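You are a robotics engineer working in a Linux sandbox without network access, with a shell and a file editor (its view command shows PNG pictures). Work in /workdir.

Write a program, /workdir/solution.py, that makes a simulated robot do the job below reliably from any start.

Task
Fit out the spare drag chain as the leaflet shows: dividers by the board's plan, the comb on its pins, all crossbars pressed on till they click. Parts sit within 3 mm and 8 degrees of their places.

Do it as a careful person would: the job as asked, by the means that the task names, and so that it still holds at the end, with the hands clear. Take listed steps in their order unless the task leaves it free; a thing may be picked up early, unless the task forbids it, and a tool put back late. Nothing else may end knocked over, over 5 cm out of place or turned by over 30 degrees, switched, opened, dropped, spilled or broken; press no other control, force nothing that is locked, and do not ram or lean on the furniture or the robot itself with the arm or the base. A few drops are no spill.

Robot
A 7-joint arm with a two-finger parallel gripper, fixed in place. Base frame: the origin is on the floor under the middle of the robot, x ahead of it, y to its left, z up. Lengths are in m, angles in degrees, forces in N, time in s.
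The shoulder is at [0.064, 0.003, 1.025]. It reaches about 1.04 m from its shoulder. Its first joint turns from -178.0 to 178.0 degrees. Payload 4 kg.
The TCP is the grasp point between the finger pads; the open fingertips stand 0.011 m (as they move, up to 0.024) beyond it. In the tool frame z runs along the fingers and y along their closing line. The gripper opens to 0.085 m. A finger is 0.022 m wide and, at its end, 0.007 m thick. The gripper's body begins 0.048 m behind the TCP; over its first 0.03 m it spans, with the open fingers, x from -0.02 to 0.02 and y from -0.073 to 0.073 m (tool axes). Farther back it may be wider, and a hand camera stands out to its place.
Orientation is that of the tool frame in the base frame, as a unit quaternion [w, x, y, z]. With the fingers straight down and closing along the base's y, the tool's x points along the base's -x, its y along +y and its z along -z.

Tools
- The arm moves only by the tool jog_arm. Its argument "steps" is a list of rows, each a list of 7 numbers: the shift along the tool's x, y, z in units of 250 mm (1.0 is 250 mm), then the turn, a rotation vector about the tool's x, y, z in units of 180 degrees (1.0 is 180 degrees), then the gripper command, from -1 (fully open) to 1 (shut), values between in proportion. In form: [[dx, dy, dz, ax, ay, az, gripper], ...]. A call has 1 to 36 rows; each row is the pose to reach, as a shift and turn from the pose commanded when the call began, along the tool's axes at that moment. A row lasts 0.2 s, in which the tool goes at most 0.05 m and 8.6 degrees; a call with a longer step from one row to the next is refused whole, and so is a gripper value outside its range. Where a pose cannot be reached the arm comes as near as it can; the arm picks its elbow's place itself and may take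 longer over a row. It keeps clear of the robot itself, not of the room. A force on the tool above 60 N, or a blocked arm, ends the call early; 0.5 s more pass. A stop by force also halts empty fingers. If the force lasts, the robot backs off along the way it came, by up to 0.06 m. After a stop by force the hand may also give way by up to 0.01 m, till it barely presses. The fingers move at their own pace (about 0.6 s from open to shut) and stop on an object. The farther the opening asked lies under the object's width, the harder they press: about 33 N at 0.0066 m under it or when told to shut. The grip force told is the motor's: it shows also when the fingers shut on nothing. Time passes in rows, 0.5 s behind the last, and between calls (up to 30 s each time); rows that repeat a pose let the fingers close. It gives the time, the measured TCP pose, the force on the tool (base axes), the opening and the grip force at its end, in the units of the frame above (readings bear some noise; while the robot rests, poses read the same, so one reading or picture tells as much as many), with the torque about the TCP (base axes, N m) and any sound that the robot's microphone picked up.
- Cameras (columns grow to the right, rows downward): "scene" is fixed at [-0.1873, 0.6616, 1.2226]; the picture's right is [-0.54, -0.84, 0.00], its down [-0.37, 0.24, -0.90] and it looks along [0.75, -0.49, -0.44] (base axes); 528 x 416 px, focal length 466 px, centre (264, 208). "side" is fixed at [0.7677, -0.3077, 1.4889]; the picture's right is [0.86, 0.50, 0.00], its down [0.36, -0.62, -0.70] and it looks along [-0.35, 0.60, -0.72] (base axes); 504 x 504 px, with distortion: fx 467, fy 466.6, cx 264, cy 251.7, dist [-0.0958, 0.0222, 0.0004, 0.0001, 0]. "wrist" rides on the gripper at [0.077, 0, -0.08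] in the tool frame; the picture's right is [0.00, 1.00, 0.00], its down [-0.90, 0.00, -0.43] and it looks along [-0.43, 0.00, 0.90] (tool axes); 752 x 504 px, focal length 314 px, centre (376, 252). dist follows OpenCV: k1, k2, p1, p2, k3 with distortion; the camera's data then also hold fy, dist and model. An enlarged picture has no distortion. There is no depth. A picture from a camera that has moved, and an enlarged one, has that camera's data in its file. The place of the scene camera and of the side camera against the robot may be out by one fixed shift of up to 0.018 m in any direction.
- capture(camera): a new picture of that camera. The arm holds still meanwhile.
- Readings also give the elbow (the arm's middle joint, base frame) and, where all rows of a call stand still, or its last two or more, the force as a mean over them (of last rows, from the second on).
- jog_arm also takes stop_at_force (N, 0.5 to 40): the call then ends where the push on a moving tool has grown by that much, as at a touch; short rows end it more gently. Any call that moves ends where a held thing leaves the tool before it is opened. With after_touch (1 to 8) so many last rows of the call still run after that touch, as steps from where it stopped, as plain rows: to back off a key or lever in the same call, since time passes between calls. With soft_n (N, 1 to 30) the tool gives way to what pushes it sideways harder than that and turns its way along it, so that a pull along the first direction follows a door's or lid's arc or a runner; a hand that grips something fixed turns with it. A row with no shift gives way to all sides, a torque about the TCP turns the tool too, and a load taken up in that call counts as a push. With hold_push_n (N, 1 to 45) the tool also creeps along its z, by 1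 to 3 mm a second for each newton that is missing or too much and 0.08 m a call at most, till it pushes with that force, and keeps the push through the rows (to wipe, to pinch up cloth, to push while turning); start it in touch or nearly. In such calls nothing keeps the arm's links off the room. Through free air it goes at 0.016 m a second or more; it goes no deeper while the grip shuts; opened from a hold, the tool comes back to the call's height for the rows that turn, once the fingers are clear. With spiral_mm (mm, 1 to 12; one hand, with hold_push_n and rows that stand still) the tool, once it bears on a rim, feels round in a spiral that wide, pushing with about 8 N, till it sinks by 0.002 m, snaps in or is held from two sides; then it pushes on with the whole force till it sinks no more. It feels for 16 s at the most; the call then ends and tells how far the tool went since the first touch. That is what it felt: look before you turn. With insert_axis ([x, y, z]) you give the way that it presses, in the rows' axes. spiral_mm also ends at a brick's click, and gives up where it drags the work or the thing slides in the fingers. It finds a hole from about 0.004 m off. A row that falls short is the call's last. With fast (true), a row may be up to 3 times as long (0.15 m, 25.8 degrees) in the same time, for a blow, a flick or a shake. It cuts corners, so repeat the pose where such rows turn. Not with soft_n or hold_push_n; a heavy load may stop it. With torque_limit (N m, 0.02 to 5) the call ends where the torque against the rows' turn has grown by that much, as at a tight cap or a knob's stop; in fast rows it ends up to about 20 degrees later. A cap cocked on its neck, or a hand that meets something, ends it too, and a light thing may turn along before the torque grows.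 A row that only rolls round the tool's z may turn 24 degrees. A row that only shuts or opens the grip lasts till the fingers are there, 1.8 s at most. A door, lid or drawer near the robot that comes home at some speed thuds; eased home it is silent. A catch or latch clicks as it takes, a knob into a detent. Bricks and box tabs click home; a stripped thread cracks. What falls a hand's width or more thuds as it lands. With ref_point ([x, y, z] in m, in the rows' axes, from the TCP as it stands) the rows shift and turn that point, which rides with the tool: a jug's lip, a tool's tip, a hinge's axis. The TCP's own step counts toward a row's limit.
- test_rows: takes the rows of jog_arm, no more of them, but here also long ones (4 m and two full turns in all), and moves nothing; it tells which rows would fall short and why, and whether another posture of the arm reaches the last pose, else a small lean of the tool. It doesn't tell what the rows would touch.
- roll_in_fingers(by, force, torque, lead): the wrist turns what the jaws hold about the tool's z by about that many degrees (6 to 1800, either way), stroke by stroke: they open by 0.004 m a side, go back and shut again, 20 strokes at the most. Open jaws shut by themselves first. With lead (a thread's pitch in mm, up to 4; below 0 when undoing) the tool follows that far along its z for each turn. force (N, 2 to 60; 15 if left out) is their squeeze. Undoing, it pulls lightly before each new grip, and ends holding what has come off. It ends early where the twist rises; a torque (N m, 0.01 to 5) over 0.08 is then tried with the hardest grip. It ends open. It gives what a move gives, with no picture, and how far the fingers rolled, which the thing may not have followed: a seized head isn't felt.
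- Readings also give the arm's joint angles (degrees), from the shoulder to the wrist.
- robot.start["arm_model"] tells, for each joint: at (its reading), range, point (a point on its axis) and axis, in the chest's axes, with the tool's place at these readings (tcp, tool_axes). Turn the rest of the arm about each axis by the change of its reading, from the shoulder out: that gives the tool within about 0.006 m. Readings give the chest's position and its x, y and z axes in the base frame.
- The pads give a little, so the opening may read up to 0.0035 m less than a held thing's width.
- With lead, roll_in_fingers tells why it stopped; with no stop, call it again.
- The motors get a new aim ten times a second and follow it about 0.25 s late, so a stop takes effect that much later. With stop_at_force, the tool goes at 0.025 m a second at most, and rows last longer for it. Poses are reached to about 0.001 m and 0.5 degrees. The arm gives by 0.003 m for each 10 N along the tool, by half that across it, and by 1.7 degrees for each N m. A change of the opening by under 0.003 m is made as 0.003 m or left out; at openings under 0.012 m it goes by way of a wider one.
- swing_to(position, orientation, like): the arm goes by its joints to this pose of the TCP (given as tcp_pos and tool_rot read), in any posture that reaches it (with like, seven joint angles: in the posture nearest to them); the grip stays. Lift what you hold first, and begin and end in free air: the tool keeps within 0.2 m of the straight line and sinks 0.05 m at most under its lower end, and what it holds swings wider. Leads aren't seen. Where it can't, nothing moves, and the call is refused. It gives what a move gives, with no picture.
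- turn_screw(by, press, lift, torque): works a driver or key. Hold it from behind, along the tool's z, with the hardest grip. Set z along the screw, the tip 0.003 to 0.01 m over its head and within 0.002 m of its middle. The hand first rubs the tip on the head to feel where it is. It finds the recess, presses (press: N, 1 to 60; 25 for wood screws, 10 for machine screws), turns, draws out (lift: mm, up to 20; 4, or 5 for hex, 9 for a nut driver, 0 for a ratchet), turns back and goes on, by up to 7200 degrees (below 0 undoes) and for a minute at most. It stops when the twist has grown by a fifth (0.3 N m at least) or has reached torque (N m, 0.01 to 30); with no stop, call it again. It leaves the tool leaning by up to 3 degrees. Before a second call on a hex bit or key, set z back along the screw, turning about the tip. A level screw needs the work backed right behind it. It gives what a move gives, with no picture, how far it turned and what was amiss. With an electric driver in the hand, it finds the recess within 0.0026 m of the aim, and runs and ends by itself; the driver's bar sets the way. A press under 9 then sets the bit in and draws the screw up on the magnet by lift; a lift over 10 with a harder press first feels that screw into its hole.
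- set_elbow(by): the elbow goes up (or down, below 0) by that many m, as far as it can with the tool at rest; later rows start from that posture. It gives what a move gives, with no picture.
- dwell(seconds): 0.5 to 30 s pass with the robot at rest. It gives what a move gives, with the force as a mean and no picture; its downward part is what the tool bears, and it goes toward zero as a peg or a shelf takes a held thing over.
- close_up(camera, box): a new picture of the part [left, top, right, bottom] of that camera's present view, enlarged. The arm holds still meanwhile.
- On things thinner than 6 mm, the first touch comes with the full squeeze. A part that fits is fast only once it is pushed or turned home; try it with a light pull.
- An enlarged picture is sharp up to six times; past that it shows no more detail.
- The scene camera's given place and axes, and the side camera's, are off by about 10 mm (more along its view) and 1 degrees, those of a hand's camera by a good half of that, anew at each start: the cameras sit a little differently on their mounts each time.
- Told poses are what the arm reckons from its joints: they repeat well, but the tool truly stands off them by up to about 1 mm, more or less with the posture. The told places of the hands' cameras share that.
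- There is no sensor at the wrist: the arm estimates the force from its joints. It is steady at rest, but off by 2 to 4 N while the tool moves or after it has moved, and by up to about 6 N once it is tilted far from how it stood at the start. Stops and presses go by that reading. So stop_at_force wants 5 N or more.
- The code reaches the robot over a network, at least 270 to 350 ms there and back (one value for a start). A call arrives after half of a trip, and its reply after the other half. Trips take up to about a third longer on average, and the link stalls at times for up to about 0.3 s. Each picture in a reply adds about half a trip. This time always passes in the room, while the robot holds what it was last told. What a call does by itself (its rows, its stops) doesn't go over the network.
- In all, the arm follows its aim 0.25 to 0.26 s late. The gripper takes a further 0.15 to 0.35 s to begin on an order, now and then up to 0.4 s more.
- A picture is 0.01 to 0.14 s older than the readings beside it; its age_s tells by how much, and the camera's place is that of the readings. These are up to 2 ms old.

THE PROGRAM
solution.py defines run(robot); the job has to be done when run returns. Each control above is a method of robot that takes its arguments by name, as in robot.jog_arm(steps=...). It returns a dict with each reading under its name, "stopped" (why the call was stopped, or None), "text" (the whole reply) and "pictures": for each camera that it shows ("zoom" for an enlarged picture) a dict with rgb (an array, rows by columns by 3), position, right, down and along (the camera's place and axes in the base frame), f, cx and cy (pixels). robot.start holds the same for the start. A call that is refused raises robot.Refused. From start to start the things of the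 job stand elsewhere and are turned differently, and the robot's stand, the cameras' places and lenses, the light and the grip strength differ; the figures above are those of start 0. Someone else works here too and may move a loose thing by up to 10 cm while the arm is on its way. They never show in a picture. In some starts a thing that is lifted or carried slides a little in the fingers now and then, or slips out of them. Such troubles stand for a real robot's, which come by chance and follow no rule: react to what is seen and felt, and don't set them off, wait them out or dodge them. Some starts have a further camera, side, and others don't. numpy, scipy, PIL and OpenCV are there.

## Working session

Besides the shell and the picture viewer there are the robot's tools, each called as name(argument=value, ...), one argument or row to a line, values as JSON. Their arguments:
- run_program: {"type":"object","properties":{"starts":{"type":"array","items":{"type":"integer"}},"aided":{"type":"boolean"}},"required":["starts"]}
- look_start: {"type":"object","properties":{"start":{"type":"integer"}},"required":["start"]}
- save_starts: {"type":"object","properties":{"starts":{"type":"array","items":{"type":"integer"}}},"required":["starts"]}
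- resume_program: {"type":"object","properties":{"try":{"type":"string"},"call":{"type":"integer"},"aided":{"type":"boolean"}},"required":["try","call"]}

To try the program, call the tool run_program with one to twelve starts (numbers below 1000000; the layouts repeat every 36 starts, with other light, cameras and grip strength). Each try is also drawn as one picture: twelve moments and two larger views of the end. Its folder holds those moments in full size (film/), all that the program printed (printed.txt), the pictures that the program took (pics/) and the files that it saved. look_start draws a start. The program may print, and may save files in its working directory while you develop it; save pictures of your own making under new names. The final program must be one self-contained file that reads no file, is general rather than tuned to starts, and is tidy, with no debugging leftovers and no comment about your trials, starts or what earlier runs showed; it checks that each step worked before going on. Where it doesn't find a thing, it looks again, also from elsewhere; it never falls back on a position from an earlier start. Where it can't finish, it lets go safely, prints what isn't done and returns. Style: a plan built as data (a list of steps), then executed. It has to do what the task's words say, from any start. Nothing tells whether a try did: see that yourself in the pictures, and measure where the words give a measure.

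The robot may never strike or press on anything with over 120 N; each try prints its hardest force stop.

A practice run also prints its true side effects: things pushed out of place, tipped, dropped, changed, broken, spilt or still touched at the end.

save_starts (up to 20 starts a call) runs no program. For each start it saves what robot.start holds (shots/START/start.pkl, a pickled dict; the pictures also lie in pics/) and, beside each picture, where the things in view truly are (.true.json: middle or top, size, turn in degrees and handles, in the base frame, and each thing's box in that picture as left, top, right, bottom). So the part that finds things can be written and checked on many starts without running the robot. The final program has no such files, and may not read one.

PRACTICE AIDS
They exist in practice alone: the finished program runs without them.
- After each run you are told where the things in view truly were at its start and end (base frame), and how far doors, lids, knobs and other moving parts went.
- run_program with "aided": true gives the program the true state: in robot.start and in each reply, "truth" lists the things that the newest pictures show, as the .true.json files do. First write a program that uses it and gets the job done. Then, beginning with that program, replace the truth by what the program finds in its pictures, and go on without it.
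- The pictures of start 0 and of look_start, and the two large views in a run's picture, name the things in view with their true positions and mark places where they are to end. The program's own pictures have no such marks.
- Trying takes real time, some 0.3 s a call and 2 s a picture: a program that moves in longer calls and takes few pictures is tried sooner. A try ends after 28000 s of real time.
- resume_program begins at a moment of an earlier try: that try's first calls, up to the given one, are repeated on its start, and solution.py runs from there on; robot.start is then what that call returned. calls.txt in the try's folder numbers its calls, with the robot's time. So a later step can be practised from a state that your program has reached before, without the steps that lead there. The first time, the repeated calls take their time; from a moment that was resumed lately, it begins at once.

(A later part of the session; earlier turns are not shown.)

```bash
cd /workdir && ls -la . src dev && wc -l src/*.py && cat build.sh
```

```text
.:
total 176
drwxr-xr-x  8 agent agent  4096 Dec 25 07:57 .
drwxr-xr-x 22 root  root   4096 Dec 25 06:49 ..
-rw-r--r--  1 agent agent   196 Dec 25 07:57 build.sh
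drwxr-xr-x  2 agent agent  4096 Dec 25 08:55 dev
-rw-r--r--  1 agent agent 68094 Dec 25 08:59 final.py
drwxr-xr-x  3 agent agent  4096 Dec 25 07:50 pics
drwxr-xr-x 30 agent agent  4096 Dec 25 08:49 runs
drwxr-xr-x 42 agent agent  4096 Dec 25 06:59 shots
-rw-r--r--  1 agent agent 68094 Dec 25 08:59 solution.py
drwxr-xr-x  2 agent agent  4096 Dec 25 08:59 src
drwxr-xr-x  3 agent agent  4096 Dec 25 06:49 start0
-rw-r--r--  1 agent agent   979 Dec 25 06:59 tab.py

dev:
total 152
drwxr-xr-x 2 agent agent 4096 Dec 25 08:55 .
drwxr-xr-x 8 agent agent 4096 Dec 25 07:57 ..
-rw-r--r-- 1 agent agent 1548 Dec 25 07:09 ba.py
-rw-r--r-- 1 agent agent 2980 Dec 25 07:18 base.py
-rw-r--r-- 1 agent agent  471 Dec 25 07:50 cache20.pkl
-rw-r--r-- 1 agent agent  471 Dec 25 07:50 cache23.pkl
-rw-r--r-- 1 agent agent  471 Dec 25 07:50 cache7.pkl
-rw-r--r-- 1 agent agent  471 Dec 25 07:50 cache8.pkl
-rw-r--r-- 1 agent agent 1385 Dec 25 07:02 e1.py
-rw-r--r-- 1 agent agent 1758 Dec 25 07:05 e2.py
-rw-r--r-- 1 agent agent 2079 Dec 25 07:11 e3.py
-rw-r--r-- 1 agent agent  764 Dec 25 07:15 e4.py
-rw-r--r-- 1 agent agent  995 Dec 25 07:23 e5.py
-rw-r--r-- 1 agent agent 2116 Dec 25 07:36 e6.py
-rw-r--r-- 1 agent agent 4480 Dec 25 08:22 hook.py
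-rw-r--r-- 1 agent agent 3115 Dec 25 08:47 lib.py
-rw-r--r-- 1 agent agent  558 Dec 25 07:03 mont.py
-rw-r--r-- 1 agent agent  502 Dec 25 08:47 moved.py
-rw-r--r-- 1 agent agent 1957 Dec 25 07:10 o.py
-rw-r--r-- 1 agent agent 1168 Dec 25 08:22 off.py
-rw-r--r-- 1 agent agent 1118 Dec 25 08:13 refit.py
-rw-r--r-- 1 agent agent  782 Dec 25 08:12 show.py
-rw-r--r-- 1 agent agent  981 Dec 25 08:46 sumlog.py
-rw-r--r-- 1 agent agent  814 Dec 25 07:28 t1.py
-rw-r--r-- 1 agent agent  735 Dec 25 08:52 t10.py
-rw-r--r-- 1 agent agent  573 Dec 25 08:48 t11.py
-rw-r--r-- 1 agent agent  548 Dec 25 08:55 t12.py
-rw-r--r-- 1 agent agent 1351 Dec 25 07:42 t2.py
-rw-r--r-- 1 agent agent  757 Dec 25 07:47 t3.py
-rw-r--r-- 1 agent agent  583 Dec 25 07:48 t4.py
-rw-r--r-- 1 agent agent 1094 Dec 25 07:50 t5.py
-rw-r--r-- 1 agent agent  858 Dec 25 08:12 t6.py
-rw-r--r-- 1 agent agent  990 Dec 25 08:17 t7.py
-rw-r--r-- 1 agent agent  922 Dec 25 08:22 t8.py
-rw-r--r-- 1 agent agent  576 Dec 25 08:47 t9.py
-rw-r--r-- 1 agent agent 1205 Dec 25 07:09 vis.py
-rw-r--r-- 1 agent agent  184 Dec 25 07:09 x0.npy

src:
total 96
drwxr-xr-x 2 agent agent  4096 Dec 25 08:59 .
drwxr-xr-x 8 agent agent  4096 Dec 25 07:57 ..
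-rw-r--r-- 1 agent agent  4339 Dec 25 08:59 a_head.py
-rw-r--r-- 1 agent agent  5906 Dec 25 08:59 b_model.py
-rw-r--r-- 1 agent agent  2500 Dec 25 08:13 c_view.py
-rw-r--r-- 1 agent agent  7786 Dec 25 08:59 d_kit.py
-rw-r--r-- 1 agent agent  8378 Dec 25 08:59 e_parts.py
-rw-r--r-- 1 agent agent  2439 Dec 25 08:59 f_hand.py
-rw-r--r-- 1 agent agent  5016 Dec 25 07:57 g_arm.py
-rw-r--r-- 1 agent agent 12262 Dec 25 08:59 h_bench.py
-rw-r--r-- 1 agent agent  6617 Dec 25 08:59 i_planner.py
-rw-r--r-- 1 agent agent 11368 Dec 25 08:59 j_job.py
-rw-r--r-- 1 agent agent  1483 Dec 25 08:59 z_run.py
  138 src/a_head.py
  134 src/b_model.py
   53 src/c_view.py
  157 src/d_kit.py
  160 src/e_parts.py
   58 src/f_hand.py
  103 src/g_arm.py
  229 src/h_bench.py
  121 src/i_planner.py
  243 src/j_job.py
   37 src/z_run.py
 1433 total
cat src/[a-z]_*.py > final.py; if [ "$1" = final ]; then cp final.py solution.py; else cat final.py dev/hook.py $@ > solution.py; fi; python3 -c "import ast;ast.parse(open('solution.py').read())"
```

```bash
cd /workdir && cat src/a_*.py src/b_*.py src/c_*.py
```

```text
"""Fit out the spare drag chain: dividers by the board's plan, the comb, then the crossbars.

Lengths are in mm and angles in degrees; metres appear only in calls to the robot.
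The kit frame has its origin in the middle of the board's top, u (x) along the chain from
link 1 to link 6, v (y) from the plan label toward the leaflet, and z up.
"""
from contextlib import suppress
from dataclasses import dataclass, field, replace
from functools import lru_cache
from itertools import product

import cv2
import numpy as np
from scipy.ndimage import gaussian_filter1d, map_coordinates
from scipy.optimize import least_squares
from scipy.spatial.transform import Rotation


class Trouble(Exception):
    """A step did not work out."""


# ---------------------------------------------------------------- geometry

UP = np.array([0.0, 0.0, 1.0])
DOWN = np.diag([1.0, -1.0, -1.0])       # fingers down, hand camera on the +x side


def vec(*values):
    return np.array(values, float)


def turn(axis, angle):
    return Rotation.from_euler(axis, angle, degrees=True).as_matrix()


def spin(rotvec):
    return Rotation.from_rotvec(rotvec, degrees=True).as_matrix()


def rotvec_of(R):
    return Rotation.from_matrix(R).as_rotvec(degrees=True)


def wrap(angle):
    return (angle + 180.0) % 360.0 - 180.0


def azimuth(v):
    return float(np.degrees(np.arctan2(v[1], v[0])))


def angle_between(a, b):
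    return float(np.degrees(np.arctan2(np.linalg.norm(np.cross(a, b)), np.dot(a, b))))


def unit(v):
    return v / np.linalg.norm(v, axis=-1, keepdims=True)


def corners(xs, ys, zs):
    return np.array(list(product(xs, ys, zs)), float)


class Pose:
    """A rigid transform; `a @ b` chains two, `a(points)` maps points."""

    def __init__(self, p=(0, 0, 0), R=np.eye(3)):
        self.p, self.R = np.array(p, float), np.array(R, float)

    def __matmul__(self, other):
        return Pose(self(other.p), self.R @ other.R)

    def __call__(self, points):
        return np.asarray(points, float) @ self.R.T + self.p

    def inv(self):
        return Pose(-self.R.T @ self.p, self.R.T)

    def shifted(self, by):
        return Pose(self.p + by, self.R)

    def nudged(self, x):
        """Moved by x[:3] and turned by x[3:], both in its own axes."""
        return self @ Pose(x[:3], spin(x[3:6]))


def misalignment(a, b):
    return float(np.linalg.norm(rotvec_of(a.R.T @ b.R)))


def lean_of(tool):
    return angle_between(tool.R[:, 2], -UP)


class Solids:
    """A set of boxes, each given by its pose and its half sizes."""

    def __init__(self, boxes):
        self.boxes = list(boxes)
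        self.p = np.reshape([pose.p for pose, _ in self.boxes], (-1, 1, 3))
        self.R = np.reshape([pose.R for pose, _ in self.boxes], (-1, 3, 3))
        self.half = np.reshape([half for _, half in self.boxes], (-1, 1, 3))

    @classmethod
    def spanning(cls, spans):
        """From rows of (x from, x to, y from, y to, z from, z to)."""
        spans = np.reshape(spans, (-1, 3, 2))
        return cls((Pose(span.mean(1)), np.ptp(span, axis=1) / 2) for span in spans)

    def __add__(self, other):
        return Solids(self.boxes + other.boxes)

    def grown(self, by):
        return Solids((pose, half + by) for pose, half in self.boxes)

    def at(self, frame):
        return Solids((frame @ pose, half) for pose, half in self.boxes)

    def gap(self, points):
        """The least distance of the points from the boxes, below 0 inside of one."""
        beyond = np.abs((points - self.p) @ self.R) - self.half
        return float(beyond.max(-1).min(initial=np.inf))

    def hide(self, points, eye):
        """For each point, whether a box lies between it and the eye."""
        start, ray = (points - self.p) @ self.R, (eye - points) @ self.R + 1e-9
        a, b = (-self.half - start) / ray, (self.half - start) / ray
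        enter, leave = np.minimum(a, b).max(-1), np.maximum(a, b).min(-1)
        return np.any((enter < leave) & (leave > 0.01) & (enter < 1), axis=0)

    def surface(self, step):
        """Points all over the boxes' faces."""
        points = []
        for pose, half in self.boxes:
            grid = corners(*(np.linspace(-h, h, int(2 * h / step) + 2) for h in half))
            points.append(pose(grid[np.isclose(np.abs(grid), half).any(1)]))
        return np.concatenate(points)


# ---------------------------------------------------------------- the kit's dimensions

BENCH_HEIGHT = 750.0                     # where the search for the board begins
BENCH_Z = -9.0                           # bench top in the kit frame
BOARD = (-310.0, 310.0, -150.0, 150.0)   # rectangles are (u from, u to, v from, v to)
SURROUNDINGS = (-420.0, 480.0, -240.0, 270.0)
LABEL, LABEL_Z = (-60.0, 140.0, -117.6, -42.6), 1.0
NAME_TAG = (-75.0, 75.0, -144.2, -128.2)
CELLS = list(product(range(6), range(2)))       # of the plan: (link, near or far slot)
CELL = (12.3, 6.65)
CELL_U = [-40.0 + 32.0 * k for k in range(6)]
CELL_V = [-89.1, -69.7]
PLATE, PLATE_Z = (-165.0, 165.0, -15.0, 95.0), 12.0
CHAIN, CHAIN_Z = (-131.0, 131.0, 2.0, 78.0), 52.0
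CHAIN_V = 40.0
LINK_U = [43.65 * (k - 2.5) for k in range(6)]
SLOT_V = [CHAIN_V - 11.0, CHAIN_V + 11.0]
FLOOR_Z = 20.5
NOTCH_Z = 46.2
PIN_U = -149.0
HOLDERS = list(product((-215.0, -265.0), (90.0, 5.0, -80.0)))
HOLDER_Z = 7.0
LEVELS = (BENCH_Z, 0.0, PLATE_Z, FLOOR_Z, CHAIN_Z)    # on which a loose part can lie


def cell_rect(link, row):
    u, v = CELL_U[link], CELL_V[row]
    return u - CELL[0], u + CELL[0], v - CELL[1], v + CELL[1]


def kit_solids():
    lugs = [CHAIN[0]] + [u + side for u in LINK_U for side in (-8.5, 8.5)] + [CHAIN[1]]
    spans = [(-900, 900, -400, 500, -90, BENCH_Z), (*BOARD, -20, 0), (*PLATE, 0, PLATE_Z),
             (-161, 161, 6, 74, 0, 16), (*CHAIN, 0, FLOOR_Z)]
    for wall in ((2, 8), (72, 78)):
        spans += [(*CHAIN[:2], *wall, 0, NOTCH_Z)]
        spans += [(*lug, *wall, 0, CHAIN_Z) for lug in zip(lugs[::2], lugs[1::2])]
    spans += [(PIN_U - 2.5, PIN_U + 2.5, v - 2.5, v + 2.5, 0, 32) for v in (CHAIN_V - 18, CHAIN_V + 18)]
    spans += [(u - 15.5, u + 15.5, v - 5.5, v + 5.5, -5, HOLDER_Z) for u, v in HOLDERS]
    return Solids.spanning(spans)


KIT_SOLIDS = kit_solids()
YELLOWISH = Solids.spanning([(*cell_rect(*cell), 0, LABEL_Z) for cell in CELLS])

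# The leaflet is a card that leans back behind the board; its frame lies in its lower edge.
LEAFLET_SLOPE = turn('x', 62)
LEAFLET_ROOM = Solids.spanning([(-225, 225, -5, 315, -150, 15)])
ANY_LEAFLET_ROOM = Solids.spanning([(-380, 380, -5, 315, -200, 0)]).at(Pose((0, 155, BENCH_Z), LEAFLET_SLOPE))

# How things look in the blue channel: a ground shade, then rectangles with theirs.
KIT_PATTERN = (125, [(PLATE, 140), (CHAIN, 45), (LABEL, 200), (NAME_TAG, 180)]
               + [(cell_rect(*cell), 55) for cell in CELLS])
LEAFLET_PATTERN = (200, [((-195, -105, 182, 208), 60), ((-78, -2, 162, 208), 115), ((1, 165, 164, 214), 115),
                         ((-198, -186, 120, 142), 60), ((-98, -86, 120, 142), 60), ((103, 196, 130, 140), 120),
                         ((-160, -102, 17, 78), 120), ((-95, -10, 50, 78), 120), ((5, 92, 64, 93), 80),
                         ((104, 196, 53, 85), 90)])


# ---------------------------------------------------------------- the parts

def contrast(a, b):
    return (a - b) / (a + b + 12)


@dataclass(eq=False)
class Kind:
    """A kind of part. Its frame lies in its middle, x along its length and z up as it is fitted."""
    name: str
    half: np.ndarray        # half sizes
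    pieces: list            # the corners of the convex pieces that make it up
    tint: object            # of (red, green, blue), the board being grey: above 0 for its colour
    stances: list           # the turns in which it can lie
    ways: list              # the turns that leave it as it was
    grip_z: float           # the height at which it is gripped
    short_by: tuple         # how far short of a quarter turn it may be let go and still fall onto its next face

    def solid(self, pose):
        return Solids([(pose, self.half)])

    def height(self, R):
        """How high its middle stands over its lowest point."""
        return float(np.abs(R[2]) @ self.half)


HALF_TURN, FLIP = Pose(R=turn('z', 180)), Pose(R=turn('x', 180))
DIVIDER = Kind(
    'divider', vec(12, 2, 15.5),
    [np.vstack([corners((-x, x), (-y, y), (-z, z))
                for x, y, z in ((12, 1.3, 14.7), (11.3, 2, 14.7), (10.7, 2, 15.3), (10.7, 1.3, 16))])],
    lambda r, g, b: np.minimum(contrast(g, b) - 0.22, 0.22 - np.abs(contrast(r, g) - 0.02)),
    [turn('x', roll) for roll in (0, 90)], [Pose(), HALF_TURN, FLIP, FLIP @ HALF_TURN], 0.0, ())
COMB = Kind(
    'comb', vec(27, 8, 13),
    [corners((-27, 27), (-8, 8), (-13, -1))]
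    + [corners((x - 2, x + 2), (-8, 8), (-13, 13)) for x in (-25, -11, 0, 11, 25)],
    lambda r, g, b: np.min([contrast(r, b) - 0.24, 1.2 * contrast(r, g) - 0.5 * contrast(g, b) - 0.05,
                            contrast(g, b) - 0.25 * contrast(r, g)], 0),
    [turn('x', roll) for roll in (0, 90, -90, 180)], [Pose(), HALF_TURN], -2.0, (0, 15))
CROSSBAR = Kind(
    'crossbar', vec(38, 8, 5), [corners((-38, 38), (-8, 8), (-5, 5))],
    lambda r, g, b: np.minimum(contrast(b, r) - 0.13, 1.6 * contrast(b, g) - 0.13),
    [turn('x', roll) for roll in (0, 90)], [Pose(), HALF_TURN], -1.0, (0, 15, 25))


@dataclass(eq=False)
class Part:
    kind: Kind
    pose: Pose
    stray: bool = False     # whether it has been dropped or moved
    failures: int = 0
    misses: list = field(default_factory=list)      # tool poses at which a grasp failed


def solids_of(parts):
    return Solids((part.pose, part.kind.half) for part in parts)


@dataclass(eq=False)
class Seat:
    """A place for a part in the kit frame; it sinks `depth` into it, or is merely laid down."""
    kind: Kind
    pose: Pose
    depth: float = 0.0


ACROSS = turn('z', 90)
HOLDER_SEATS = [Seat(DIVIDER, Pose((u, v, 15.8)), HOLDER_Z) for u, v in HOLDERS]
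SLOT_SEATS = {(link, row): Seat(DIVIDER, Pose((LINK_U[link], SLOT_V[row], 29.7)), 6.1) for link, row in CELLS}
COMB_SEAT = Seat(COMB, Pose((PIN_U, CHAIN_V, 29.0), ACROSS), 16.0)
NOTCH_SEATS = [Seat(CROSSBAR, Pose((u, CHAIN_V, 52.6), ACROSS), 4.7) for u in LINK_U]


# ---------------------------------------------------------------- pictures

class View:
    """One picture with its camera; `mount` corrects the camera's told place, `gains` its colour cast."""

    def __init__(self, picture, mount=Pose(), hand=Solids([]), gains=1.0):
        axes = np.column_stack([picture['right'], picture['down'], picture['along']])
        self.told = Pose(1000 * np.array(picture['position']), Rotation.from_matrix(axes).as_matrix())
        self.camera = self.told @ mount
        self.rgb = np.asarray(picture['rgb'], np.float32)
        self.f = float(picture['f'])
        self.centre = vec(picture['cx'], picture['cy']) - 0.5
        self.size = vec(self.rgb.shape[1], self.rgb.shape[0])
        self.hand, self.gains = hand, gains
        self.tints = {}

    def tint(self, kind):
        if kind not in self.tints:
            self.tints[kind] = kind.tint(*cv2.GaussianBlur(self.rgb * self.gains, (0, 0), 0.8).transpose(2, 0, 1))
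        return self.tints[kind]

    def scale(self, points):
        """The mm that a pixel covers at these points."""
        return (points - self.camera.p) @ self.camera.R[:, 2] / self.f

    def past_hand(self):
        """1 for the pixels that the hand leaves free, else 0."""
        free = np.ones(self.rgb.shape[:2], np.float32)
        for pose, half in self.hand.boxes:
            pixels = np.clip(self.project(pose(corners(*zip(-half, half)))), -1e5, 1e5)
            cv2.fillConvexPoly(free, cv2.convexHull(pixels.astype(np.int32)), 0)
        return free

    def project(self, points):
        q = (points - self.camera.p) @ self.camera.R
        return self.centre + self.f * q[..., :2] / np.maximum(q[..., 2:], 1.0)

    def inside(self, pixels, margin=2.0):
        return np.all((pixels >= margin) & (pixels <= self.size - 1 - margin), axis=-1)

    def from_above(self, image, frame, rect, z, cell):
        """The image redrawn on a level grid of the frame: rows along v, columns along u."""
        u, v = np.meshgrid(np.arange(rect[0], rect[1], cell), np.arange(rect[2], rect[3], cell))
        pixels = self.project(frame(np.stack([u, v, np.full_like(u, z)], -1))).astype(np.float32)
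        pixels = np.clip(pixels, -10, self.size.astype(np.float32) + 10)
        drawn = cv2.remap(image, pixels[..., 0], pixels[..., 1], cv2.INTER_LINEAR)
        return drawn, self.inside(pixels, 0.0)


def sample(image, pixels):
    return map_coordinates(image, [pixels[..., 1], pixels[..., 0]], order=1, mode='nearest')
```

```bash
cd /workdir && cat src/d_*.py src/e_*.py src/f_*.py src/g_*.py
```

```text
# ---------------------------------------------------------------- finding the board

def draw_pattern(pattern, rect, cell):
    """The rect of a pattern as a picture with pixels of this size."""
    ground, patches = pattern
    u, v = np.meshgrid(*((np.arange(4 * len(np.arange(low, high, cell))) - 1.5) * cell / 4 + low
                         for low, high in (rect[:2], rect[2:])))
    drawing = np.full(u.shape, ground, np.float32)
    for (u0, u1, v0, v1), shade in patches:
        drawing[(u >= u0) & (u < u1) & (v >= v0) & (v < v1)] = shade
    return cv2.resize(drawing, None, fx=0.25, fy=0.25, interpolation=cv2.INTER_AREA)


def fine_detail(image, cell):
    """Local contrast alone: large light and dark areas and the exposure drop out."""
    image = np.sqrt(image + 5)
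    detail = image - cv2.GaussianBlur(image, (0, 0), 10.0 / cell)
    return detail / np.sqrt(cv2.GaussianBlur(detail ** 2, (0, 0), 20.0 / cell) + 0.5)


def match_pattern(view, pattern, rect, frames, reach, cell):
    """Slide the pattern's rect by up to `reach` (u, v) about each frame; gives the best score and frame."""
    reach = cell * np.round(np.array(reach) / cell)
    wide = np.array(rect) + np.repeat(reach, 2) * (-1, 1, -1, 1)
    drawing = fine_detail(draw_pattern(pattern, rect, cell), cell)
    blue = cv2.GaussianBlur(view.rgb[..., 2], (0, 0), 0.8)
    best = (-1.0, frames[0])
    for frame in frames:
        drawn, seen = view.from_above(blue, frame, wide, LABEL_Z, cell)
        drawn[~seen] = blue.mean()
        grain = np.indices(drawn.shape).sum(0) % 2 * 0.2        # keeps blank areas from scoring
        scores = cv2.matchTemplate(fine_detail(drawn, cell) + grain.astype(np.float32), drawing, cv2.TM_CCOEFF_NORMED)
        _, score, _, at = cv2.minMaxLoc(scores)
        if score > best[0]:
            best = (score, frame @ Pose((*(np.array(at) * cell - reach), 0)))
    return best


def spot_kit(view, near, reach):
    """Search a picture for the board at any turn; gives the score and the rough kit frame."""
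    rect = (-90, 155, -150, 30)
    frames = [Pose(near, turn('z', yaw)) for yaw in range(0, 360, 5)]
    _, frame = match_pattern(view, KIT_PATTERN, rect, frames, (reach, reach), 5.0)
    frames = [frame @ Pose(R=turn('z', yaw)) for yaw in range(-4, 5)]
    return match_pattern(view, KIT_PATTERN, rect, frames, (12, 12), 2.5)


def spot_leaflet(view, kit):
    """Search a picture for the leaflet behind the board; gives the score and its frame."""
    frames = [kit @ Pose((0, v, BENCH_Z), turn('z', yaw) @ LEAFLET_SLOPE)
              for v, yaw in product(range(150, 360, 5), range(-30, 31, 3))]
    return match_pattern(view, LEAFLET_PATTERN, (-208, 208, 8, 228), frames, (200, 0), 4.0)


def label_edges():
    """Points on the printed edges of the labels, and the directions from light to dark there."""
    points, normals = [], []
    rects = [(LABEL, 1), (NAME_TAG, 1)] + [(cell_rect(*cell), -1) for cell in CELLS]
    for (u0, u1, v0, v1), sign in rects:
        for u in np.linspace(u0 + 3, u1 - 3, int((u1 - u0) / 6)):
            points += [(u, v0, LABEL_Z), (u, v1, LABEL_Z)]
            normals += [(0, -sign, 0), (0, sign, 0)]
        for v in np.linspace(v0 + 3, v1 - 3, int((v1 - v0) / 4)):
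            points += [(u0, v, LABEL_Z), (u1, v, LABEL_Z)]
            normals += [(-sign, 0, 0), (sign, 0, 0)]
    return np.array(points, float), np.array(normals, float)


def measure_edges(view, kit, reach):
    """Find the labels' edges near where the kit frame puts them.

    Gives kit points, the pixels at which they are seen and the directions across them."""
    points, normals = label_edges()
    offsets = np.linspace(-reach, reach, 31)
    along = np.cross(normals, UP)
    grid = (points[:, None, None] + offsets[:, None, None] * normals[:, None, None]
            + np.linspace(-1.5, 1.5, 5)[:, None] * along[:, None, None])
    pixels = view.project(kit(grid))
    profile = sample(cv2.GaussianBlur(view.rgb[..., 2], (0, 0), 0.8), pixels).mean(2)
    drop = np.maximum(profile[:, :-2] - profile[:, 2:], 0)
    weight = np.maximum(drop - 0.6 * drop.max(1, keepdims=True), 0) + 1e-9
    offset = weight @ offsets[1:-1] / weight.sum(1)
    spread = np.sqrt((weight * (offsets[1:-1] - offset[:, None]) ** 2).sum(1) / weight.sum(1))
    light, dark = profile[:, :8].mean(1), profile[:, -8:].mean(1)
    good = (view.inside(pixels).all((1, 2)) & (light > 1.1 * dark) & (light > 0.4 * np.percentile(light, 90))
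            & (np.abs(offset) < 0.75 * reach) & (spread < 0.35 * reach))
    found = points[good] + offset[good, None] * normals[good]
    seen = view.project(kit(found))
    tangent = view.project(kit(found + along[good])) - seen
    across = tangent[:, ::-1] * (1, -1) / np.linalg.norm(tangent, axis=1, keepdims=True)
    return points[good], seen, across


def fit_labels(views, guesses, mount):
    """Fit the kit frame and the camera's mount to the labels in these views.

    Each view has its own first guess of the frame. Gives the frame, the mount and, for each
    view, the share of the label's edge points that agree."""
    kit, start = guesses[0], mount
    prior = vec(8, 8, 8, 1, 1, 1)

    def state(x):
        return guesses[0] @ Pose(x[:3], turn('z', x[3])), start.nudged(x[4:] * prior)

    def misfits(x, edges):
        kit, mount = state(x)
        out = []
        for view, (points, seen, across) in zip(views, edges):
            view.camera = view.told @ mount
            out.append(((view.project(kit(points)) - seen) * across).sum(1) * view.scale(kit(points)))
        return out

    x = np.zeros(10)
    for stage, reach in enumerate((3.5, 2.5, 2.0)):
        edges = [measure_edges(view, kit if stage else guess, reach) for view, guess in zip(views, guesses)]
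        x = least_squares(lambda x: np.concatenate(misfits(x, edges) + [0.01 * x[:4], 0.3 * x[4:]]),
                          x, loss='soft_l1', f_scale=0.3).x
        kit, mount = state(x)
        errors = misfits(x, edges)
    total = len(label_edges()[0])
    return kit, mount, [np.sum(np.abs(e) < 0.8) / total for e in errors]


def white_balance(views, kit):
    """The gains that turn the board's top grey."""
    drawn = [view.from_above(view.rgb, kit, (-160, 260, -145, -25), 0, 4.0) for view in views]
    colours = np.vstack([image[seen] for image, seen in drawn])
    colours = colours[(colours.min(1) > 50) & (colours.max(1) < 245)]
    return np.median(colours.mean(1, keepdims=True) / colours, axis=0).astype(np.float32)


def read_cells(views, kit):
    """The plan's cells: True for yellow, False for dark, None where a part hides the cell."""
    cells = {}
    for cell in CELLS:
        u0, u1, v0, v1 = cell_rect(*cell)
        points = kit(corners(np.linspace(u0 + 2, u1 - 2, 12), np.linspace(v0 + 2, v1 - 2, 6), (LABEL_Z,)))
        yellow = dark = 0
        for view in views:
            pixels = view.project(points)
            bare = view.inside(pixels) & (sample(view.past_hand(), pixels) > 0.99)
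            for kind in (COMB, CROSSBAR):
                bare &= sample(cv2.dilate(view.tint(kind), np.ones((5, 5))), pixels) < 0
            tinted = sample(view.tint(DIVIDER), pixels) > 0
            yellow, dark = yellow + np.sum(bare & tinted), dark + np.sum(bare & ~tinted)
        cells[cell] = yellow > dark if abs(yellow - dark) > 15 + 0.4 * (yellow + dark) else None
    return cells


def marked_cells(cells):
    """The cells that take a divider, or None if hidden ones leave that open: there is one for each holder."""
    yellow = [cell for cell in CELLS if cells[cell]]
    possible = [cell for cell in CELLS if cells[cell] is None or cells[cell]]
    if len(yellow) in (len(HOLDERS), len(possible)):
        return yellow
    return possible if len(possible) == len(HOLDERS) else None


# ---------------------------------------------------------------- finding the parts

@dataclass
class Clutter:
    """What spoils a part's outline: solids in front of it, and things of its own colour anywhere in line."""
    solids: Solids
    twins: Solids

    def spoil(self, points, view):
        eye = view.camera.p
        return (self.solids + view.hand).hide(points, eye) | self.twins.hide(3 * points - 2 * eye, eye)


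def outline(kind, pose, view):
    """Points on the part's outline in this view, in its own frame, and the outward directions there."""
    points, normals, hulls = [], [], []
    scale = view.scale(pose.p)
    for piece in kind.pieces:
        pixels = view.project(pose(piece))
        order = cv2.convexHull(pixels.astype(np.float32), returnPoints=False).ravel()
        sides = pixels[np.roll(order, -1)] - pixels[order]
        outward = unit(sides[:, ::-1] * (1, -1))
        hulls.append((pixels[order], outward))
        for a, b, side, normal in zip(piece[order], piece[np.roll(order, -1)], sides, outward):
            count = int(np.linalg.norm(side) * scale / 1.3)
            points += [a + (b - a) * (k + 0.5) / count for k in range(count)]
            normals += [normal] * count
    points, normals = np.reshape(points, (-1, 3)), np.reshape(normals, (-1, 2))
    beside = view.project(pose(points)) + normals * 0.5 / scale
    free = np.all([((beside[:, None] - start) * outward).sum(2).max(1) > 0 for start, outward in hulls], 0)
    return points[free], normals[free]


def match_outline(kind, pose, view, clutter, reach):
    """For the outline points in sight: the points, their directions, the nearest pixels at which
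    the part's colour ends, and whether there is one within reach."""
    points, normals = outline(kind, pose, view)
    pixels = view.project(pose(points))
    inset = pose(points * (1 - 0.5 / kind.half))
    seen = view.inside(pixels) & ~clutter.spoil(inset, view)
    points, normals, pixels = points[seen], normals[seen], pixels[seen]
    offsets = np.linspace(-1, 1, 41) * max(reach / view.scale(pose.p), 2.0)
    profile = sample(view.tint(kind), pixels[:, None] + offsets[:, None] * normals[:, None])
    before, after = profile[:, :-1], profile[:, 1:]
    crossing = offsets[:-1] + (offsets[1] - offsets[0]) * before / np.maximum(before - after, 1e-9)
    crossing[(before <= 0) | (after > 0)] = 1e6
    nearest = crossing[np.arange(len(points)), np.abs(crossing).argmin(1)]
    return points, normals, pixels + nearest[:, None] * normals, nearest < 1e6


def agreement(kind, pose, views, clutter):
    """The share of the outline in sight that the pictures bear out, from 0 to 1."""
    merit, count = 0.0, 0
    for view in views:
        points, _, edge, _ = match_outline(kind, pose, view, clutter, 2.0)
        scale = view.scale(pose.p)
        error = np.linalg.norm(edge - view.project(pose(points)), axis=1) * scale
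        merit += np.exp(-0.5 * (error / (0.4 + 0.6 * scale)) ** 2).sum()
        count += len(points)
    return merit / max(count, 15)


def fit_pose(kind, guess, views, clutter, slack=(8, 8, 8, 12, 12, 12), reaches=(8, 6, 4, 3, 2, 1.2)):
    """Draw the part's outline onto its colour's edges; `slack` is the guess's likely error in its own
    axes. Gives the pose and its agreement."""
    x, slack = np.zeros(7), vec(*slack, 0.2)       # the last is how far the colour spills over the edges
    for reach in reaches:
        matches = []
        for view in views:
            points, normals, edge, found = match_outline(kind, guess.nudged(x), view, clutter, reach)
            matches.append((view, points[found], normals[found], edge[found]))

        def misfits(x):
            pose = guess.nudged(x)
            return np.concatenate([((view.project(pose(points)) - edge) * normals).sum(1) * view.scale(pose.p)
                                   for view, points, normals, edge in matches]) + x[6]

        for _ in range(4):
            error = misfits(x)
            slope = np.column_stack([misfits(x + step) - error for step in 0.01 * np.eye(7)]) / 0.01
            weighted = slope.T / (1 + (error / (0.25 * reach)) ** 2) / (0.4 * reach) ** 2
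            x = x - np.linalg.solve(weighted @ slope + np.diag(slack ** -2), weighted @ error + x / slack ** 2)
    pose = guess.nudged(x)
    return pose, agreement(kind, pose, views, clutter)


def footprint(half, yaw, cell):
    """A filter that answers with 1 to a patch of these half sizes standing alone."""
    steps = np.arange(-int(np.hypot(*half) / cell) - 3, int(np.hypot(*half) / cell) + 4) * cell
    beyond = (np.abs(np.stack(np.meshgrid(steps, steps), -1) @ turn('z', yaw)[:2, :2]) - half).max(-1)
    core, rim = beyond < 0.1, (beyond > 2.0) & (beyond < 6.0)
    return (core / core.sum() - 0.7 * rim / rim.sum()).astype(np.float32)


def spot_parts(kind, views, kit, rect, cell=2.0):
    """Places in the rect at which all views show a patch like this kind of part.

    Gives, the likeliest place first, a list of rough poses for each: one for each stance."""
    layers = [np.dstack([(view.tint(kind) > 0).astype(np.float32), view.past_hand()]) for view in views]
    maps = []
    for stance in kind.stances:
        half, best = np.abs(stance[:2]) @ kind.half, None
        for z in np.array(LEVELS) + kind.height(stance):
            drawn = np.array([view.from_above(layer, kit, rect, z, cell)[0] for view, layer in zip(views, layers)])
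            seen = drawn[..., 1] > 0.99
            patch = np.where(seen, drawn[..., 0], 1).min(0) * np.choose(np.minimum(seen.sum(0), 2), (0, 0.8, 1))
            for yaw in range(0, 180, 12):
                score = cv2.filter2D(patch.astype(np.float32), -1, footprint(half, yaw, cell)) - z / 1000
                found = np.stack(np.broadcast_arrays(score, z, yaw))
                best = found if best is None else np.where(score > best[0], found, best)
        maps.append(best)
    maps = np.array(maps)
    u, v = np.meshgrid(np.arange(rect[0], rect[1], cell), np.arange(rect[2], rect[3], cell))
    places = []
    while maps[:, 0].max() > 0.4 and len(places) < 16:
        stance, row, column = np.unravel_index(maps[:, 0].argmax(), maps[:, 0].shape)
        offsets = np.stack([u - u[row, column], v - v[row, column]], -1) @ turn('z', maps[stance, 2, row, column])[:2, :2]
        near = np.all(np.abs(offsets) < np.abs(kind.stances[stance][:2]) @ kind.half * (1.3, 1) + 6, axis=-1)
        poses = []
        for R, (score, z, yaw) in zip(kind.stances, maps):
            at = np.unravel_index(np.where(near, score, -9).argmax(), score.shape)
            poses.append(kit @ Pose((u[at], v[at], z[at]), turn('z', yaw[at]) @ R))
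        places.append(poses)
        maps[:, 0, near] = 0
    return places


def best_fit(kind, guesses, views, clutter):
    """The best of the fits from these guesses, and its agreement."""
    fits = [fit_pose(kind, guess, views, clutter) for guess in guesses]
    return max(fits, key=lambda fit: fit[1])


def is_solid(kind, pose, views):
    """Whether the colour fills the middle too, as that of two printed cells does not."""
    middles = [(view, view.project(pose.p)[None]) for view in views]
    return any(view.inside(pixel)[0] and sample(view.tint(kind), pixel)[0] > 0 for view, pixel in middles)


def is_claimed(pose, parts, views):
    """Whether one of these parts already accounts for the patch of colour at this pose."""
    return any(solids_of(parts).hide((2 * pose.p - view.camera.p)[None], view.camera.p)[0]
               for view in views if view.inside(view.project(pose.p)))


def ribs_seen(pose, views):
    """How clearly the views show ribs on a crossbar's face, were it lying so; about 1 for a bare face."""
    height = CROSSBAR.half[2]
    ribbed, plain = [], []
    for view, end in product(views, (1, -1)):
        grid = corners(end * np.arange(8, 34, 0.15), np.linspace(-4, 4, 25), (height,)).reshape(-1, 25, 3)
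        pixels = view.project(pose(grid))
        if view.inside(pixels).all() and angle_between(view.camera.p - pose.p, pose.R[:, 2]) < 65:
            profile = np.log(sample(view.rgb.sum(2), pixels).mean(1) + 10)
            dips = (gaussian_filter1d(profile, 5) - gaussian_filter1d(profile, 1)) ** 2
            ribbed.append(dips[-70:-5].mean())
            plain.append(dips[5:70].mean())
    return np.sqrt(np.sum(ribbed) / np.sum(plain)) if ribbed else None


# ---------------------------------------------------------------- the hand

FULL_OPENING = 85.0
HAND_BODY = Solids.spanning([
    (-24, 24, -77, 77, -90, -44), (-42, 42, -42, 42, -160, -66), (-61, -38, -22, 22, -140, -84),
    (60, 106, -22, 22, -120, -69), (30, 86, -50, 50, -210, -86), (-55, 55, -55, 55, -340, -150)]).surface(14.0)


def tip_reach(opening):
    """How far the fingertips stand beyond the TCP; they swing on 57 mm links."""
    return 23.7 - 0.91 * (57.15 - np.sqrt(57.15 ** 2 - (opening / 2 - 5) ** 2))


def fingers(narrow, wide):
    """The room that the fingers take up between two openings: tips, shafts, links and knuckles."""
    tip, spans = tip_reach(narrow), []
    for half_width, thickness, z0, z1 in ((11, 7, tip - 6.5, tip), (11, 13.5, tip - 38, tip - 6.5),
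                                          (15, 33, tip - 58, tip - 38), (19, 50 - 0.2 * wide, -70, tip - 58)):
        spans += [(-half_width, half_width, narrow / 2, wide / 2 + thickness, z0, z1),
                  (-half_width, half_width, -wide / 2 - thickness, -narrow / 2, z0, z1)]
    return Solids.spanning(spans)


@lru_cache(maxsize=None)
def finger_points(narrow, wide):
    boxes = fingers(narrow, wide).boxes
    return np.vstack([Solids(boxes[:4]).surface(4.0), Solids(boxes[4:]).surface(8.0)])


@dataclass
class Grasp:
    tool: Pose              # in the part's frame
    width: float
    opening: float          # on the way in

    @property
    def release(self):
        return min(self.width + 9.0, self.opening)


def pad_area(kind, grasp):
    """The mm2 of the part's side that a pad covers."""
    tip = tip_reach(grasp.width)
    pad = grasp.tool(corners(np.arange(-10.5, 11), (0,), np.arange(tip - 25.5, tip)))
    return int(np.all(np.abs(pad) <= kind.half, axis=1).sum())


def all_grasps(kind):
    """The deepest grasps across each of the part's axes, from all round, each with its cost."""
    for axis, sign, pitch, room in product((1, 0, 2), (1, -1), range(-180, 180, 5), (8.0, 4.5, 2.5)):
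        y = sign * np.eye(3)[axis]
        z = spin(pitch * y) @ -np.eye(3)[1 if axis == 2 else 2]
        width = 2 * kind.half[axis]
        place = kind.grip_z * (axis != 2) * UP + (5.5 - tip_reach(width)) * z
        grasp = Grasp(Pose(place, np.column_stack([np.cross(y, z), y, z])), width, min(width + 2 * room, FULL_OPENING))
        yield grasp, (1.5, 0.0, 1.0 + 6.0 * (kind is DIVIDER))[axis] + 8.0 / room - 1.0


# ---------------------------------------------------------------- the arm

class Arm:
    """Moves in absolute poses, and knows what the arm can reach."""

    def __init__(self, robot):
        self.robot = robot
        self.opening = FULL_OPENING
        self.clicks = 0
        self.read(robot.start)
        self.aim = self.tool
        model = robot.start['arm_model']
        joints = 1000 * np.array(model['point'])
        self.shoulder = vec(*joints[0][:2], joints[1][2]) + 1000 * np.array(robot.start['chest position'])
        self.upper_arm = np.linalg.norm(joints[3] - joints[1])
        self.forearm = np.linalg.norm(joints[5] - joints[3])
        self.hand = np.linalg.norm(1000 * np.array(model['tcp']) - joints[5])

    def read(self, reply):
        w, x, y, z = reply['tool_rot']
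        self.tool = Pose(1000 * np.array(reply['tcp_pos']), Rotation.from_quat([x, y, z, w]).as_matrix())
        self.width = 1000 * reply['width']
        self.force = np.array(reply['contact_force'], float)
        self.clicks += any(sound in str(reply.get('heard')) for sound in ('snap', 'click'))

    def bearing(self, point):
        return azimuth(point - self.shoulder)

    def heading(self, pose):
        """The side on which the hand camera stands; 0 is away from the robot."""
        level = pose.R[:, 0] + np.cross(UP, pose.R[:, 1])
        return wrap(azimuth(level) - self.bearing(pose.p))

    def strain(self, pose):
        """0 for an easy pose, 1 and more for one at or past the arm's limits."""
        to_wrist = pose.p - self.hand * pose.R[:, 2] - self.shoulder
        span = np.linalg.norm(to_wrist)
        stretch = (span / (self.upper_arm + self.forearm) - 0.93) / 0.05
        if stretch >= 1:
            return stretch
        lift = np.arccos(np.clip((self.upper_arm ** 2 + span ** 2 - self.forearm ** 2)
                                 / (2 * self.upper_arm * span), -1, 1))
        side = unit(np.cross(to_wrist, UP))
        forearm = to_wrist - spin(np.degrees(lift) * side) @ to_wrist * self.upper_arm / span
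        bend = angle_between(forearm, pose.R[:, 2]) * np.sign(np.cross(pose.R[:, 2], forearm) @ side)
        return max(0.0, stretch, (330 - span) / 60, (30 - bend) / 18, (bend - 100) / 12,
                   (abs(self.heading(pose)) - 120) / 35)

    def swing(self, goal):
        """Go by the joints into the plain elbow-up posture."""
        x, y, z, w = Rotation.from_matrix(goal.R).as_quat().tolist()
        like = [self.bearing(goal.p), 20.0, 0.0, 80.0, 0.0, 70.0, self.heading(goal)]
        self.read(self.robot.swing_to(position=(goal.p / 1000).tolist(), orientation=[w, x, y, z], like=like))
        self.aim = self.tool

    def path(self, start, goal, pace=45.0):
        """Poses for the rows from start to goal; the wrist never rolls through its end stop."""
        roll = self.heading(goal) - self.heading(start) + wrap(self.bearing(goal.p) - self.bearing(start.p))
        lean = rotvec_of((turn('z', roll) @ start.R).T @ goal.R)
        count = int(max(np.linalg.norm(goal.p - start.p) / pace, (abs(roll) + np.linalg.norm(lean)) / 8)) + 1
        return [Pose(start.p + t * (goal.p - start.p), turn('z', t * roll) @ start.R @ spin(t * lean))
                for t in np.arange(1, count + 1) / count]

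    def follow(self, poses, pushing=False, **options):
        """Run through the poses; False if the arm was stopped or fell short.

        In free air the measured pose then serves as the aim; while pushing, the two differ."""
        grip = float(np.clip(1 - 2 * self.opening / FULL_OPENING, -1, 1))
        for first in range(0, len(poses), 30):
            chunk = poses[first:first + 30]
            steps = [self.aim.inv() @ pose for pose in chunk]
            rows = [[*(step.p / 250).tolist(), *(rotvec_of(step.R) / 180).tolist(), grip] for step in steps]
            reply = self.robot.jog_arm(steps=rows, **options)
            self.read(reply)
            if reply['stopped'] or 'out of reach' in reply['text']:
                self.aim = self.tool
                return False
            self.aim = chunk[-1]
        if not pushing:
            self.aim = self.tool
        return True

    def go(self, goal, pace=45.0, **options):
        return self.follow(self.path(self.aim, goal, pace) + [goal], **options)

    def settle_at(self, goal, pace=45.0, **options):
        """Go there and take out what is left of the error."""
        arrived = self.go(goal, pace, **options)
        for _ in range(2):
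            if arrived and (np.linalg.norm(self.tool.p - goal.p) > 0.35 or misalignment(self.tool, goal) > 0.4):
                arrived = self.go(goal)
        return arrived

    def set_opening(self, opening):
        """Open or shut the fingers, and wait till they stand still."""
        self.opening = opening
        for _ in range(3):
            before = self.width
            self.follow([self.aim] * 3)
            if abs(self.width - before) < 0.3 or abs(self.width - opening) < 1.5:
                break
```

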